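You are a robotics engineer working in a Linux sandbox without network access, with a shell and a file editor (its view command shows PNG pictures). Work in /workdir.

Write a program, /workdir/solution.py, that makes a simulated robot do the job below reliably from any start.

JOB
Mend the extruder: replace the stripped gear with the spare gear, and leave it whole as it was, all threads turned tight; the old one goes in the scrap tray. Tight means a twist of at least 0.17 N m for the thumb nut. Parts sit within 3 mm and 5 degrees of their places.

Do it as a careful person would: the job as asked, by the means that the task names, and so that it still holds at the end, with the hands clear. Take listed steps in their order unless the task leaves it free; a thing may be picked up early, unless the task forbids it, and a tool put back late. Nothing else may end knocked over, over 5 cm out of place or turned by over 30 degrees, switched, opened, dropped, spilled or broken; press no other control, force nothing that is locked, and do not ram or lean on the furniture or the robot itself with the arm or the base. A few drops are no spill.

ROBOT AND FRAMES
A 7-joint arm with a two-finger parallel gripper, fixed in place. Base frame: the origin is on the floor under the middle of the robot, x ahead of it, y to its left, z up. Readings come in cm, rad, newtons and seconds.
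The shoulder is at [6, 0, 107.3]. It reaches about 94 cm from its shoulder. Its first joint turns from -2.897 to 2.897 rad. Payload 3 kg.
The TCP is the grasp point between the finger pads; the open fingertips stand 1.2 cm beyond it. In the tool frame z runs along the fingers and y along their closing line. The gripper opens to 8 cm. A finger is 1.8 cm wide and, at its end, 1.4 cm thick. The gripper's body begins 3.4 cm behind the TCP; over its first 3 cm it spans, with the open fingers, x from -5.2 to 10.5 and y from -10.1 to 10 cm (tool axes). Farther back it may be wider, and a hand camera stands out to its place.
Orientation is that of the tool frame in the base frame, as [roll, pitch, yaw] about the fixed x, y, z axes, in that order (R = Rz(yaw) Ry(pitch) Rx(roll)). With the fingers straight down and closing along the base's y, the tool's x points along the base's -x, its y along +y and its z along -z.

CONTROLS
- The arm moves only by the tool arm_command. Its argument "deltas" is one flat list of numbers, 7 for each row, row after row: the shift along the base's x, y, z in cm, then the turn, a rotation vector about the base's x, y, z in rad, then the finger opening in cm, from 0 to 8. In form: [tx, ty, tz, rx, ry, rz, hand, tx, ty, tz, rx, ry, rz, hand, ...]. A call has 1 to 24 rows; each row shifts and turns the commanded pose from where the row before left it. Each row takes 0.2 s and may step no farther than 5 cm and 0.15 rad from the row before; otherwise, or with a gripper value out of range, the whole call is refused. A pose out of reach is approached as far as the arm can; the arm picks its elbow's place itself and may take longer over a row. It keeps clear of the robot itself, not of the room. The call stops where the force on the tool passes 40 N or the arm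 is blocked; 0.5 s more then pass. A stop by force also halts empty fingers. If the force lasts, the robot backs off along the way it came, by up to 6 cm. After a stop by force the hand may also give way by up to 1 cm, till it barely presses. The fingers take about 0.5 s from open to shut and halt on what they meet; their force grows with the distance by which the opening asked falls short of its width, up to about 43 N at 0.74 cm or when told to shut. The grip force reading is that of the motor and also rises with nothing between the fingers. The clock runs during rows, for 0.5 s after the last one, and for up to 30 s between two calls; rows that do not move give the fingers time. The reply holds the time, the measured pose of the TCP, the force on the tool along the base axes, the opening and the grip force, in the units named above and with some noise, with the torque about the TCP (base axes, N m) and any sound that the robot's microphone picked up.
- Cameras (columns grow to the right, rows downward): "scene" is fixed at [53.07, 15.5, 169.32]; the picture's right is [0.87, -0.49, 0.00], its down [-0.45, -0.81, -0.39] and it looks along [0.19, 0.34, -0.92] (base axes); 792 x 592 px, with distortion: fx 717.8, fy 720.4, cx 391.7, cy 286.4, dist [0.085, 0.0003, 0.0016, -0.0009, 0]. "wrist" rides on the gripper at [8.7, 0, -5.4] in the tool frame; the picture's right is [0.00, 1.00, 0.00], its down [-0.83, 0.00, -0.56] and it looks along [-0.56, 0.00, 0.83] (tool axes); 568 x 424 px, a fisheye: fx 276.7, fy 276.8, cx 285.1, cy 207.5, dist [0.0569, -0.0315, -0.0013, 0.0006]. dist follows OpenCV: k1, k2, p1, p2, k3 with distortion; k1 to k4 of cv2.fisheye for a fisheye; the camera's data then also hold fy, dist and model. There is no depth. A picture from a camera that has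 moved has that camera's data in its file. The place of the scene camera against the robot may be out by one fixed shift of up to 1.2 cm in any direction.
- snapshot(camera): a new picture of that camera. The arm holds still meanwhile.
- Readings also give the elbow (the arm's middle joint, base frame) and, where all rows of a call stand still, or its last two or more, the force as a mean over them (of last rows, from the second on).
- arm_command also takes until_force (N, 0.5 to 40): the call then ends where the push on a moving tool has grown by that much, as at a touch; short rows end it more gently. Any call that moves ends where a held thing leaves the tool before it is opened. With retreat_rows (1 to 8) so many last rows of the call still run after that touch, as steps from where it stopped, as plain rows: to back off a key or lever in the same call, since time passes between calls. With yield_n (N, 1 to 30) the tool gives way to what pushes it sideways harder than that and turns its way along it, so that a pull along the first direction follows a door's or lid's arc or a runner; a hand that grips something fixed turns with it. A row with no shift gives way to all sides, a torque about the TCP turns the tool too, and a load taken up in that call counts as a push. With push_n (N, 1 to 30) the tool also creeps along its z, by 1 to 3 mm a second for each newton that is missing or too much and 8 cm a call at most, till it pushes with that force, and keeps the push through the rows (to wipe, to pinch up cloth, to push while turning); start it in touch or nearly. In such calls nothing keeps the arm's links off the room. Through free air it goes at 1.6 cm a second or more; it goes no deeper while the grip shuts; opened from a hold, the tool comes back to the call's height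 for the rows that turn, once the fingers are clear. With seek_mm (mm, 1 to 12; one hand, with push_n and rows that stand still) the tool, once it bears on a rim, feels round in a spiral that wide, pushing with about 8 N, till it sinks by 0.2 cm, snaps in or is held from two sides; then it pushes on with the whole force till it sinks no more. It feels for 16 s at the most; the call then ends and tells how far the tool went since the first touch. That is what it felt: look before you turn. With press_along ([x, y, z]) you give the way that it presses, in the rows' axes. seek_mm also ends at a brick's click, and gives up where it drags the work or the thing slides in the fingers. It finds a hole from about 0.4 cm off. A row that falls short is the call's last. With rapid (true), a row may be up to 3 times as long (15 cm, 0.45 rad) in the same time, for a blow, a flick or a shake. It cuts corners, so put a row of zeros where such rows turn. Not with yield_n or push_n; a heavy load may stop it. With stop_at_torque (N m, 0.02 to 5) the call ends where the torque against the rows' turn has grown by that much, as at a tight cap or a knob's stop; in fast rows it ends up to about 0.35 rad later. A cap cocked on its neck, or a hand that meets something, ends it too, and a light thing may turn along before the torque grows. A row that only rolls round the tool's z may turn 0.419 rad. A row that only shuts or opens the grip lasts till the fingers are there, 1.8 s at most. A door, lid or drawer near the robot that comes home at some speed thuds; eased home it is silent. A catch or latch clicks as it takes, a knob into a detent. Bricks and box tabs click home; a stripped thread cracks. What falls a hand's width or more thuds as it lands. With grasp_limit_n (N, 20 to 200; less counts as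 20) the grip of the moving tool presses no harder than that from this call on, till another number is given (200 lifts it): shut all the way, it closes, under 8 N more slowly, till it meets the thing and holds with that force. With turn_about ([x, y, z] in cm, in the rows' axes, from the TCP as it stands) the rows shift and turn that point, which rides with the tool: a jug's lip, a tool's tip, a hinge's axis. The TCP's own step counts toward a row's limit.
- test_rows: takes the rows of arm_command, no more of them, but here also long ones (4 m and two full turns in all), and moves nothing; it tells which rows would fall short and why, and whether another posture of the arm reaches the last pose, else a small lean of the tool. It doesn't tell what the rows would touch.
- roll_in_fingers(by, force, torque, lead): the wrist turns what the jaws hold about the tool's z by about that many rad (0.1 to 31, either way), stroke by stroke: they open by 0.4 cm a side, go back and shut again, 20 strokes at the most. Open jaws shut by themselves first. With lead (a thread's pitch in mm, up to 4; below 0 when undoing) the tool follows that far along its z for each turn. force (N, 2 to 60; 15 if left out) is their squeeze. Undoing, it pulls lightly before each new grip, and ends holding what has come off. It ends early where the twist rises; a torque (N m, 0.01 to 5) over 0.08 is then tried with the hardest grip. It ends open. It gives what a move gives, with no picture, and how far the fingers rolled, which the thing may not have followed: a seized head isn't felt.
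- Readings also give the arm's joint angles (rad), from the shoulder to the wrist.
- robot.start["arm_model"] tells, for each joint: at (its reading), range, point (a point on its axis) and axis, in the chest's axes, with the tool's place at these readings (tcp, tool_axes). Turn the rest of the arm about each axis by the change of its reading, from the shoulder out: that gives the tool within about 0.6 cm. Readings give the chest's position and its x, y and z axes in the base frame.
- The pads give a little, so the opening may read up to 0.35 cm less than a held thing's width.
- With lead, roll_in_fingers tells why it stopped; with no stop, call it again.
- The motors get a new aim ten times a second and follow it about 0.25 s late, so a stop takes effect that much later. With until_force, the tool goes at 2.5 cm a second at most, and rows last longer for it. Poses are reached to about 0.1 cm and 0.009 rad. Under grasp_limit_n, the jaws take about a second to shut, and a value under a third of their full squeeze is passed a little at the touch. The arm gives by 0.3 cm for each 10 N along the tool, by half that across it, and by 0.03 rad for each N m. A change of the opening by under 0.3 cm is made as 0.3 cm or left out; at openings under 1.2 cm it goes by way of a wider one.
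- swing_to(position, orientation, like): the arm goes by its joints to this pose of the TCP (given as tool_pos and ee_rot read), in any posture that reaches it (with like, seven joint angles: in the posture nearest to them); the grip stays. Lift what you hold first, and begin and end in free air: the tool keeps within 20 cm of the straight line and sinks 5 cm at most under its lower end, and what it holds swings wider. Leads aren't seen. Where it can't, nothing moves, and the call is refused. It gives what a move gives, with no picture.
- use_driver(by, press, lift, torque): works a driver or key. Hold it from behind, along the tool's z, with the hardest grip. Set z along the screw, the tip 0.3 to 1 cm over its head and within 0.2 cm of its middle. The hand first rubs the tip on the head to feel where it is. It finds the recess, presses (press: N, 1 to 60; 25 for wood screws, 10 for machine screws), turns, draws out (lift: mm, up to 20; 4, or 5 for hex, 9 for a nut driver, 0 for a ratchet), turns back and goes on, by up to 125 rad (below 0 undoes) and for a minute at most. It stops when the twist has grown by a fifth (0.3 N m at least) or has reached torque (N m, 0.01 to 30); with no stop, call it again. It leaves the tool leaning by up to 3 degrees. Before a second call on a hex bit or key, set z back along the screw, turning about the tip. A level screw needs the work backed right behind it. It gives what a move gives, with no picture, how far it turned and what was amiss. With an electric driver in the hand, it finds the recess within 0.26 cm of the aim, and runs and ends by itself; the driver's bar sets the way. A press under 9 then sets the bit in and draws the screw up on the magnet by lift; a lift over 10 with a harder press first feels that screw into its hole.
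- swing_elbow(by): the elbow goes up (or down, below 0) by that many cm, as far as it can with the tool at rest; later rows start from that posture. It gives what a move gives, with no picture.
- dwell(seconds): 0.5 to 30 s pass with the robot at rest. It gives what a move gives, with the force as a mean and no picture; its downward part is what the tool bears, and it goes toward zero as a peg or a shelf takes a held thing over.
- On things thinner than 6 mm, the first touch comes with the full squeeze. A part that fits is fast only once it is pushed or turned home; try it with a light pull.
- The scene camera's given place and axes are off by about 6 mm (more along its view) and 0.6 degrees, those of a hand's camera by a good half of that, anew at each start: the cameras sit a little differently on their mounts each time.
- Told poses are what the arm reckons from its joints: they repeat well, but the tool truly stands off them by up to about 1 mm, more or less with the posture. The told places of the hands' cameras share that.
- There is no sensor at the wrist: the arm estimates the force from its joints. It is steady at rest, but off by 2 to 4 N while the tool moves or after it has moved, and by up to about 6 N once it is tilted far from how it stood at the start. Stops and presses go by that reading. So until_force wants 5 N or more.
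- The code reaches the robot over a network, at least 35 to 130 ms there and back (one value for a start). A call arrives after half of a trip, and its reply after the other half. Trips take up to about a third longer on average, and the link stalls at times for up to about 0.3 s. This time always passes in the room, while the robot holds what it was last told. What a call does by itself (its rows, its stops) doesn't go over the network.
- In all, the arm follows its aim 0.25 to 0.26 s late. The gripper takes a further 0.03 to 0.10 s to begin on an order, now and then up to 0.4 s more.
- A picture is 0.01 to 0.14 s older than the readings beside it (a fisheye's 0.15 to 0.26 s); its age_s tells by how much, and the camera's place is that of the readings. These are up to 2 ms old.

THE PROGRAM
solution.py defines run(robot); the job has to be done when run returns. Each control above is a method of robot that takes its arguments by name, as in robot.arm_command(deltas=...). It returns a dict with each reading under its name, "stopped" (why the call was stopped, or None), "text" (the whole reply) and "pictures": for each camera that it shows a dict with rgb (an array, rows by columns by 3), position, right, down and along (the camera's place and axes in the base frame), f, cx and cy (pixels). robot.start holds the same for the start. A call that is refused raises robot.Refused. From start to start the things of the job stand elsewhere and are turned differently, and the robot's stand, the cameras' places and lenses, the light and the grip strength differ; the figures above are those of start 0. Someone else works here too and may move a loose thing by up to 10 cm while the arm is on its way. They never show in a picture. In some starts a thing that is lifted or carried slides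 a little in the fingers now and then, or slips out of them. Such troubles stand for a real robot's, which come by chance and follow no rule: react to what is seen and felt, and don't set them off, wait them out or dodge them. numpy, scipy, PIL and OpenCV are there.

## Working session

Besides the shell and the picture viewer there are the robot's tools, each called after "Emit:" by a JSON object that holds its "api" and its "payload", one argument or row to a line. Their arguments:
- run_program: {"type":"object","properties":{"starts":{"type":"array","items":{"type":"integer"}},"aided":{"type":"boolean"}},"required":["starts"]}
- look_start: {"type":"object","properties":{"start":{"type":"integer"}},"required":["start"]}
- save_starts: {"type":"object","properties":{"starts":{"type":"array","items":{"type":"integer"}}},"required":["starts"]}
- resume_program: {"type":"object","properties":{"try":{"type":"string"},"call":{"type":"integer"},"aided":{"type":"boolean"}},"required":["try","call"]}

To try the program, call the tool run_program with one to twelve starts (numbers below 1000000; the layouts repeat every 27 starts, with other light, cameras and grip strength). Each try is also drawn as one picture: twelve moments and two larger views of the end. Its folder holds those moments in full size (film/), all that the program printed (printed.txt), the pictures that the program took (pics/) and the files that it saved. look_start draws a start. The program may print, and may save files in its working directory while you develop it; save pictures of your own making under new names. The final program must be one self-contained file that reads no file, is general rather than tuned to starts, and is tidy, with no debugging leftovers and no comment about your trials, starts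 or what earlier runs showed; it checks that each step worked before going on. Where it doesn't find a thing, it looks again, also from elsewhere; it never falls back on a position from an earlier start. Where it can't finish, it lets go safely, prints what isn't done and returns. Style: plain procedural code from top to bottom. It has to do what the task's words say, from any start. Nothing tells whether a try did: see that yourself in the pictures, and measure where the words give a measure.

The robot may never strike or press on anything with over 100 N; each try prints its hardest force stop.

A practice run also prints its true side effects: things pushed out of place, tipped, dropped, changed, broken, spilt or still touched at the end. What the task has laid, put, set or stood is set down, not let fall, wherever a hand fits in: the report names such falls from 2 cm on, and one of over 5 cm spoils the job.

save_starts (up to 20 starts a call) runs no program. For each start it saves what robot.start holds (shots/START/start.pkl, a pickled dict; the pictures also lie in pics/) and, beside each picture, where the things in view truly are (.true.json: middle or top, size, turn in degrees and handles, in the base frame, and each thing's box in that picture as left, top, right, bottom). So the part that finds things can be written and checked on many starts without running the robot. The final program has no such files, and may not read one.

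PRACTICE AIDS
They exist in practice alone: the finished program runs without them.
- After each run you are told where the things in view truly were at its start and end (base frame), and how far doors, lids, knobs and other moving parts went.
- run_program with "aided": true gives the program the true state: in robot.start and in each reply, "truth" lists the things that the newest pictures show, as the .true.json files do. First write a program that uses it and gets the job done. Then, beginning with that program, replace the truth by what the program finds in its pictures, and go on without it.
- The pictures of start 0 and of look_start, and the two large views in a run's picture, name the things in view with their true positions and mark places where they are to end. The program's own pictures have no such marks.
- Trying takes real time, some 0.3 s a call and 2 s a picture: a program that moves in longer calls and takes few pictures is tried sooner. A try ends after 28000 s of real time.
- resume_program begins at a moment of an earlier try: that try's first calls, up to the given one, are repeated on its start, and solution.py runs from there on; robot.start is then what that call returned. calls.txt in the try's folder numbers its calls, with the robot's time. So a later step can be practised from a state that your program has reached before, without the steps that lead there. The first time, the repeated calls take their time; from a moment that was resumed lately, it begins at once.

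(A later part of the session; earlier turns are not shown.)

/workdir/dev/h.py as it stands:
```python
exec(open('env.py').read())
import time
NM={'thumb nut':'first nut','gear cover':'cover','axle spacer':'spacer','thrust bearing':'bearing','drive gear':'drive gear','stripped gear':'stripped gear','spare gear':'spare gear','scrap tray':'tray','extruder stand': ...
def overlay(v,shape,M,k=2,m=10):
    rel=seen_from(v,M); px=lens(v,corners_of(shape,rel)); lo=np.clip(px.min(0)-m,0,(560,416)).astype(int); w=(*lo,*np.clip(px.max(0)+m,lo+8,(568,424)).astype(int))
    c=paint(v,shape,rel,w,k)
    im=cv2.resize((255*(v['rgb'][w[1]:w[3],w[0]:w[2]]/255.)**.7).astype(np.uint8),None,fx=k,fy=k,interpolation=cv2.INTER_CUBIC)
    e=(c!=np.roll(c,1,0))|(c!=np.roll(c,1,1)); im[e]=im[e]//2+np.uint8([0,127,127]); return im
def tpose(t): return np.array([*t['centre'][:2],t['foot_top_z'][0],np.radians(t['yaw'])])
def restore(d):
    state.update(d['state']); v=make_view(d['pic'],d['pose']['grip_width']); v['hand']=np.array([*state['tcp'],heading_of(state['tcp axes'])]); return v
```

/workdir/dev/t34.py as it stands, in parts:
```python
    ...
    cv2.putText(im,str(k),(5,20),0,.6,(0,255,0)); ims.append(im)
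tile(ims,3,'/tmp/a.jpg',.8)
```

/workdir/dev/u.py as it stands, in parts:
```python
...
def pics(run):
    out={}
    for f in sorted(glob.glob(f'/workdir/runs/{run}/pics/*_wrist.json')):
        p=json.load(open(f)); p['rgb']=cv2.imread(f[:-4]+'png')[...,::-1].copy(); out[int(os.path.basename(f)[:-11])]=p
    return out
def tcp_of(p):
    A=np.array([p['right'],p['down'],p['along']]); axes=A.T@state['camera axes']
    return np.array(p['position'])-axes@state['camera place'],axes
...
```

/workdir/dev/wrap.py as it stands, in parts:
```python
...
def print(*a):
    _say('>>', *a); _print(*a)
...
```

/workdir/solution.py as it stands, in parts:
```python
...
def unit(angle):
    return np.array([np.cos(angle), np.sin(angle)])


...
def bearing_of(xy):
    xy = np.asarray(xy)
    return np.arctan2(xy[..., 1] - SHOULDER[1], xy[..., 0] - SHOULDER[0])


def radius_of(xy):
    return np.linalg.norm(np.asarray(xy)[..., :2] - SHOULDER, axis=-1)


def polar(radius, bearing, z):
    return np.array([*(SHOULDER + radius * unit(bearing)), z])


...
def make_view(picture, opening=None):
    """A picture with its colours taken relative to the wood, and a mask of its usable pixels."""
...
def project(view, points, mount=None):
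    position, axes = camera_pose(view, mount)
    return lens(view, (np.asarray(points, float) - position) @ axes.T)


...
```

View /workdir/runs/038_start608/film.png

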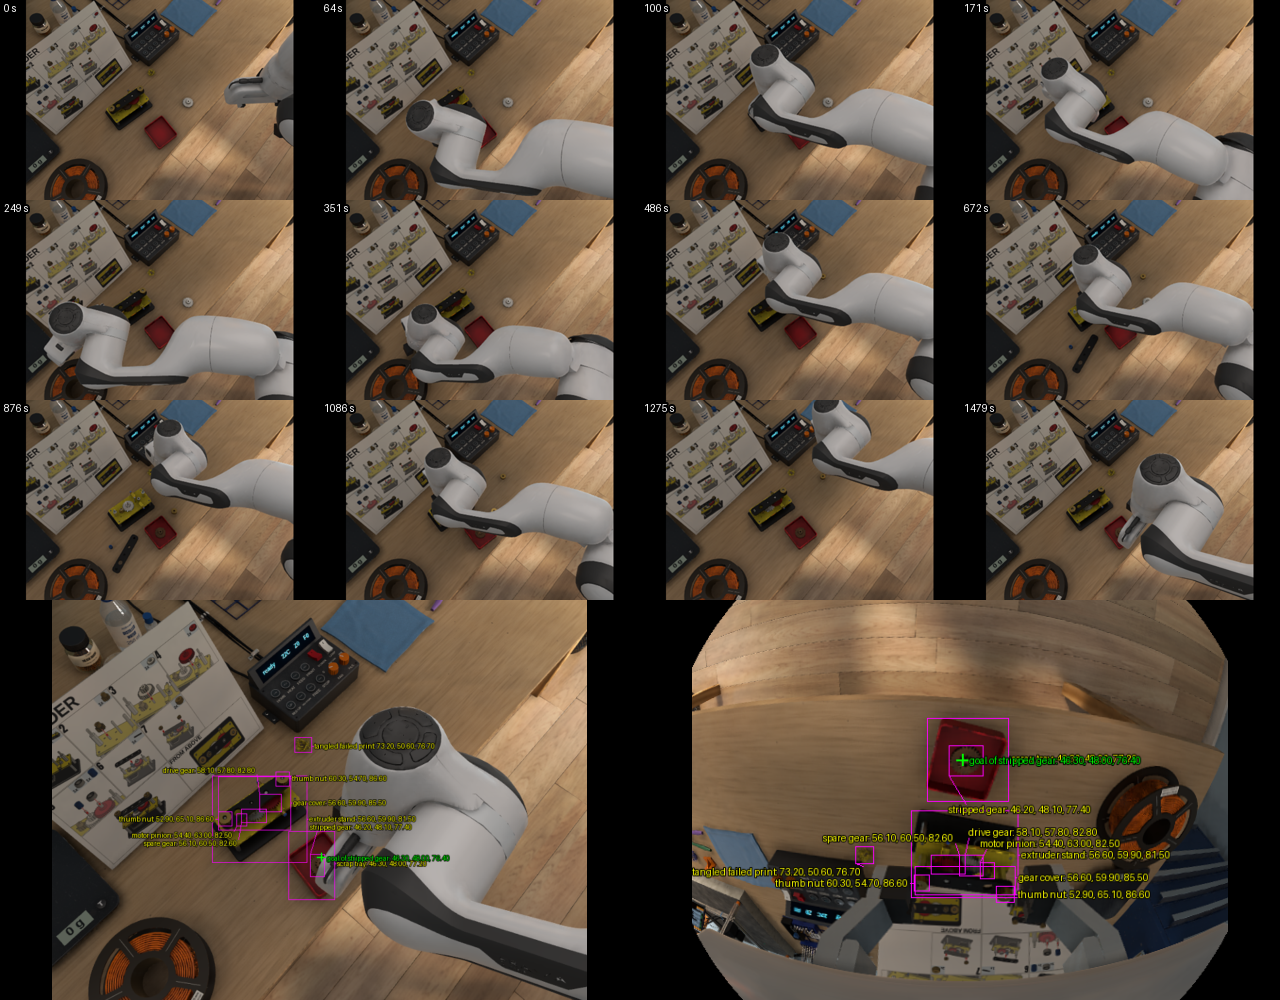

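```bash
cd /workdir/dev && export OMP_NUM_THREADS=1 OPENBLAS_NUM_THREADS=1 && cat > t40.py <<'E'
exec(open('u.py').read())
seat={600:(50.9,47.7),601:(51.9,41.6),602:(60.8,53.1),603:(49,61.1),604:(59,51.6),605:(51.5,61.1),606:(64.2,48.2),607:(66.7,45),608:(56.1,60.5),609:(40.4,65.2),610:(59.4,38.6),611:(63.6,48)}
ims=[]
for s,xy in seat.items():
    P=pics(f'038_start{s}')
    K=[k for k in sorted(P) if np.linalg.norm(tcp_of(P[k])[0]-(*xy,91))<0.4]
    k=K[-1]; p=P[k]; v=make_view(p,3); c=project(v,np.array([*xy,84.]),np.zeros(6)).astype(int)
    im=p['rgb'][c[1]-120:c[1]+60,c[0]-70:c[0]+70]
    im=cv2.resize((255*(im/255.)**.6).astype(np.uint8),None,fx=2,fy=2,interpolation=cv2.INTER_CUBIC)[...,::-1].copy()
    cv2.putText(im,f'{s}:{k}',(5,20),0,0.7,(0,0,255),2); ims.append(im)
cv2.imwrite('/tmp/a.jpg',np.vstack([np.hstack(ims[i:i+6]) for i in (0,6)]))
E
python3 t40.py; cd ..; md5sum solution.py final_v13.py; tail -qn1 runs/038_start6*/printed.txt | sort | uniq -c
```

```text
4abbaea7c2272e1138154bc57a124a50  solution.py
4abbaea7c2272e1138154bc57a124a50  final_v13.py
     12 The extruder is mended.Traceback (most recent call last):
  File "/workdir/dev/t40.py", line 7, in <module>
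    k=K[-1]; p=P[k]; v=make_view(p,3); c=project(v,np.array([*xy,84.]),np.zeros(6)).astype(int)
      ~^^^^
IndexError: list index out of range
```

View /tmp/a.jpg

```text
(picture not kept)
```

```bash
cd /workdir/dev && export OMP_NUM_THREADS=1 OPENBLAS_NUM_THREADS=1 && rm -f /tmp/b.jpg && cat > t40.py <<'E'
exec(open('u.py').read())
stands={600:(51.7,47.9,9),601:(52.6,41.2,-28),602:(61.1,52.4,-69),603:(49.9,61.4,16),604:(59.5,50.8,-77),605:(52.2,60.9,-35),606:(64.9,47.8,-43),607:(67.6,45.2,8),608:(56.8,60.2,-54),609:(41.1,64.8,-46),610:(60,38.4,-34),611:(64.1,47.4,-51)}
ims=[]
for s,(x,y,a) in stands.items():
    u=unit(np.radians(a)); c=np.array([x,y]); far=max(radius_of(c+6.4*u),radius_of(c-6.4*u))-79
    if far>0.8: c=polar(radius_of(c)-far,bearing_of(c),0)[:2]
    xy=c-0.79*u
    P=pics(f'038_start{s}'); T={k:tcp_of(P[k])[0] for k in sorted(P)}
    K=[k for k in T if abs(T[k][2]-91)<0.4 and np.linalg.norm(T[k][:2]-xy)<0.55]
    print(s,round(far,1),[(k,round(float(np.linalg.norm(T[k][:2]-xy)),2)) for k in K[-4:]])
    k=K[-1]; p=P[k]; v=make_view(p,3); c=project(v,np.array([*xy,84.]),np.zeros(6)).astype(int)
    im=p['rgb'][c[1]-120:c[1]+60,c[0]-70:c[0]+70]
    im=cv2.resize((255*(im/255.)**.6).astype(np.uint8),None,fx=2,fy=2,interpolation=cv2.INTER_CUBIC)[...,::-1].copy()
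    cv2.putText(im,f'{s}:{k}',(5,20),0,0.7,(0,0,255),2); ims.append(im)
cv2.imwrite('/tmp/b.jpg',np.vstack([np.hstack(ims[i:i+6]) for i in (0,6)]))
E
python3 t40.py; ls -l /tmp/b.jpg; cd ..; md5sum solution.py final_v13.py runs/038_start600/solution.py
```

```text
600 -7.6 [(320, 0.09), (331, 0.18), (431, 0.06), (441, 0.09)]
601 -14.3 [(382, 0.16), (397, 0.12), (491, 0.15), (502, 0.1)]
602 -0.3 [(322, 0.03), (333, 0.07), (428, 0.05), (447, 0.12)]
603 1.6 [(212, 0.49), (286, 0.54), (341, 0.47), (414, 0.55)]
604 -1.8 [(325, 0.3), (335, 0.29), (440, 0.32), (450, 0.21)]
605 -2.0 [(388, 0.23), (399, 0.26), (495, 0.21), (510, 0.14)]
606 -2.0 [(323, 0.03), (334, 0.08), (444, 0.14), (455, 0.09)]
607 3.1 [(341, 0.33), (351, 0.24), (497, 0.24), (507, 0.22)]
608 1.5 [(455, 0.47), (466, 0.46), (579, 0.54), (590, 0.47)]
609 -3.1 [(323, 0.04), (334, 0.1), (438, 0.05), (449, 0.11)]
610 -10.2 [(327, 0.14), (341, 0.01), (601, 0.08), (623, 0.07)]
611 -3.7 [(361, 0.11), (372, 0.11), (493, 0.15), (515, 0.03)]
-rw-r--r-- 1 agent agent 297471 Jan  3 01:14 /tmp/b.jpg
4abbaea7c2272e1138154bc57a124a50  solution.py
4abbaea7c2272e1138154bc57a124a50  final_v13.py
4abbaea7c2272e1138154bc57a124a50  runs/038_start600/solution.py
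```

View /tmp/b.jpg

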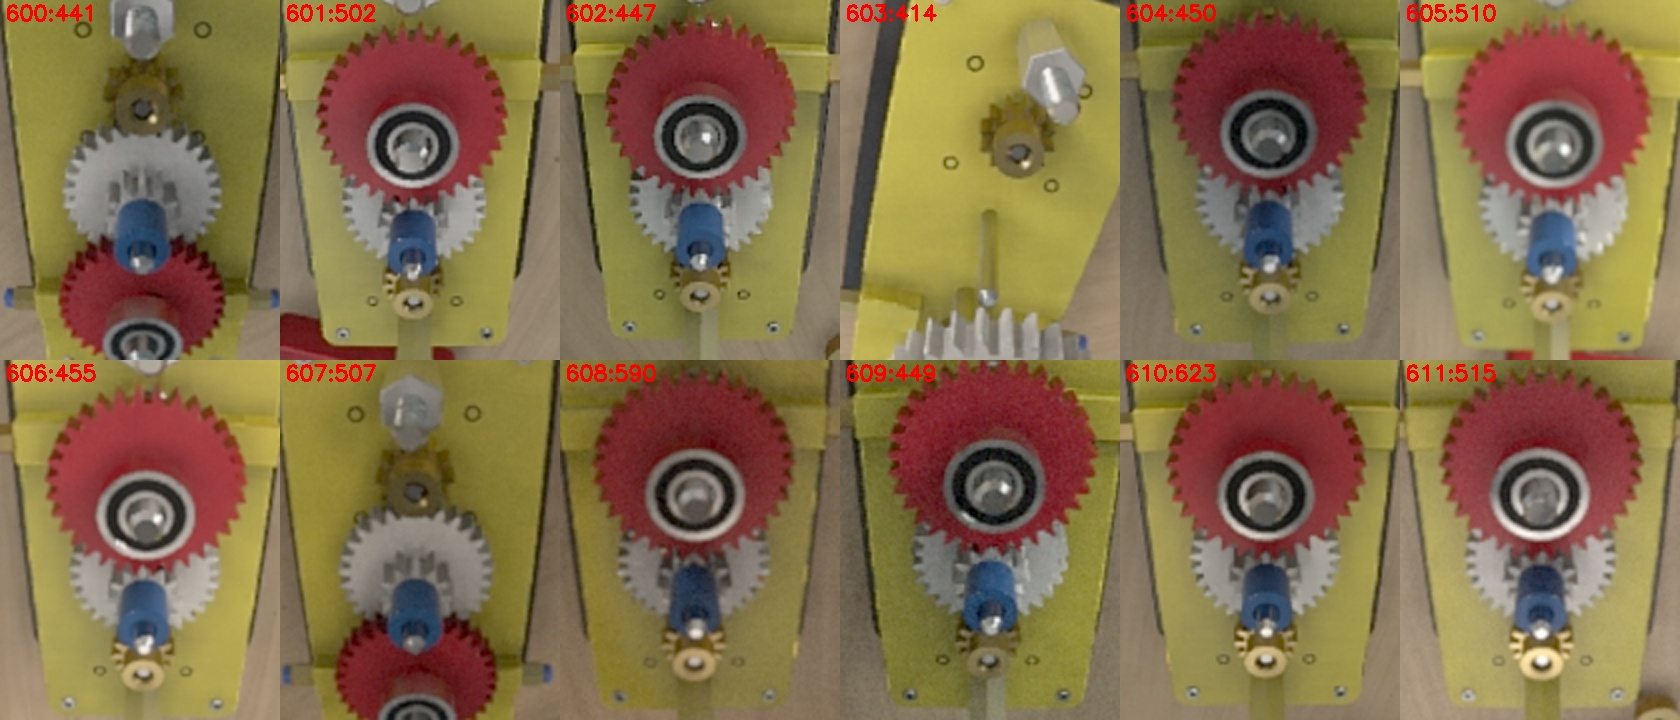

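```bash
cd /workdir/dev && export OMP_NUM_THREADS=1 OPENBLAS_NUM_THREADS=1 && cat > t41.py <<'E'
exec(open('u.py').read())
P=pics('038_start603'); T={k:tcp_of(P[k])[0] for k in sorted(P)}
xy=T[414][:2]
K=[k for k in T if k>480 and abs(T[k][2]-91)<0.4 and np.linalg.norm(T[k][:2]-xy)<0.5]; print(K)
ims=[]
for k in K[-3:]:
    im=(255*(P[k]['rgb']/255.)**.6).astype(np.uint8)[...,::-1].copy(); cv2.putText(im,str(k),(5,20),0,0.7,(0,0,255),2); ims.append(im)
cv2.imwrite('/tmp/c.jpg',np.hstack(ims))
E
python3 t41.py; cat ../runs/038_start6*/printed.txt | sort | uniq -c
```

```text
[524, 534]
     12 The extruder is mended.
      1 Trying again: something is in the hand's way.
      2 Trying again: the bearing has to be gripped anew.
      3 Trying again: the cover slipped from the fingers.
      1 Trying again: the fingers did not get hold of the cover.
      1 Trying again: the fingers did not get hold of the second nut.
      1 Trying again: the fingers did not get hold of the spare gear.
      1 Trying again: the fingers met something on their way to the first nut.
      2 Trying again: the first nut slipped from the fingers.
      1 Trying again: the spacer slipped from the fingers.
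      2 Trying again: the spare gear has to be gripped anew.
```

View /tmp/c.jpg

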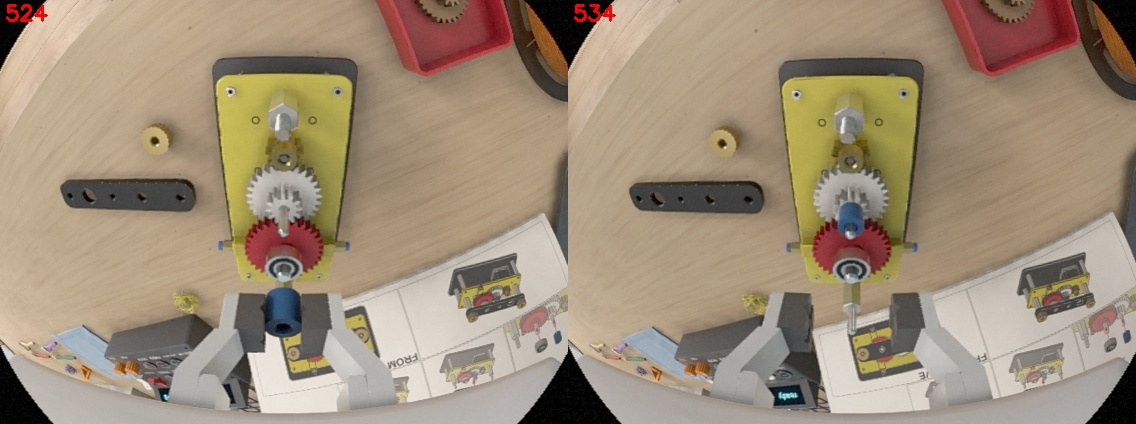

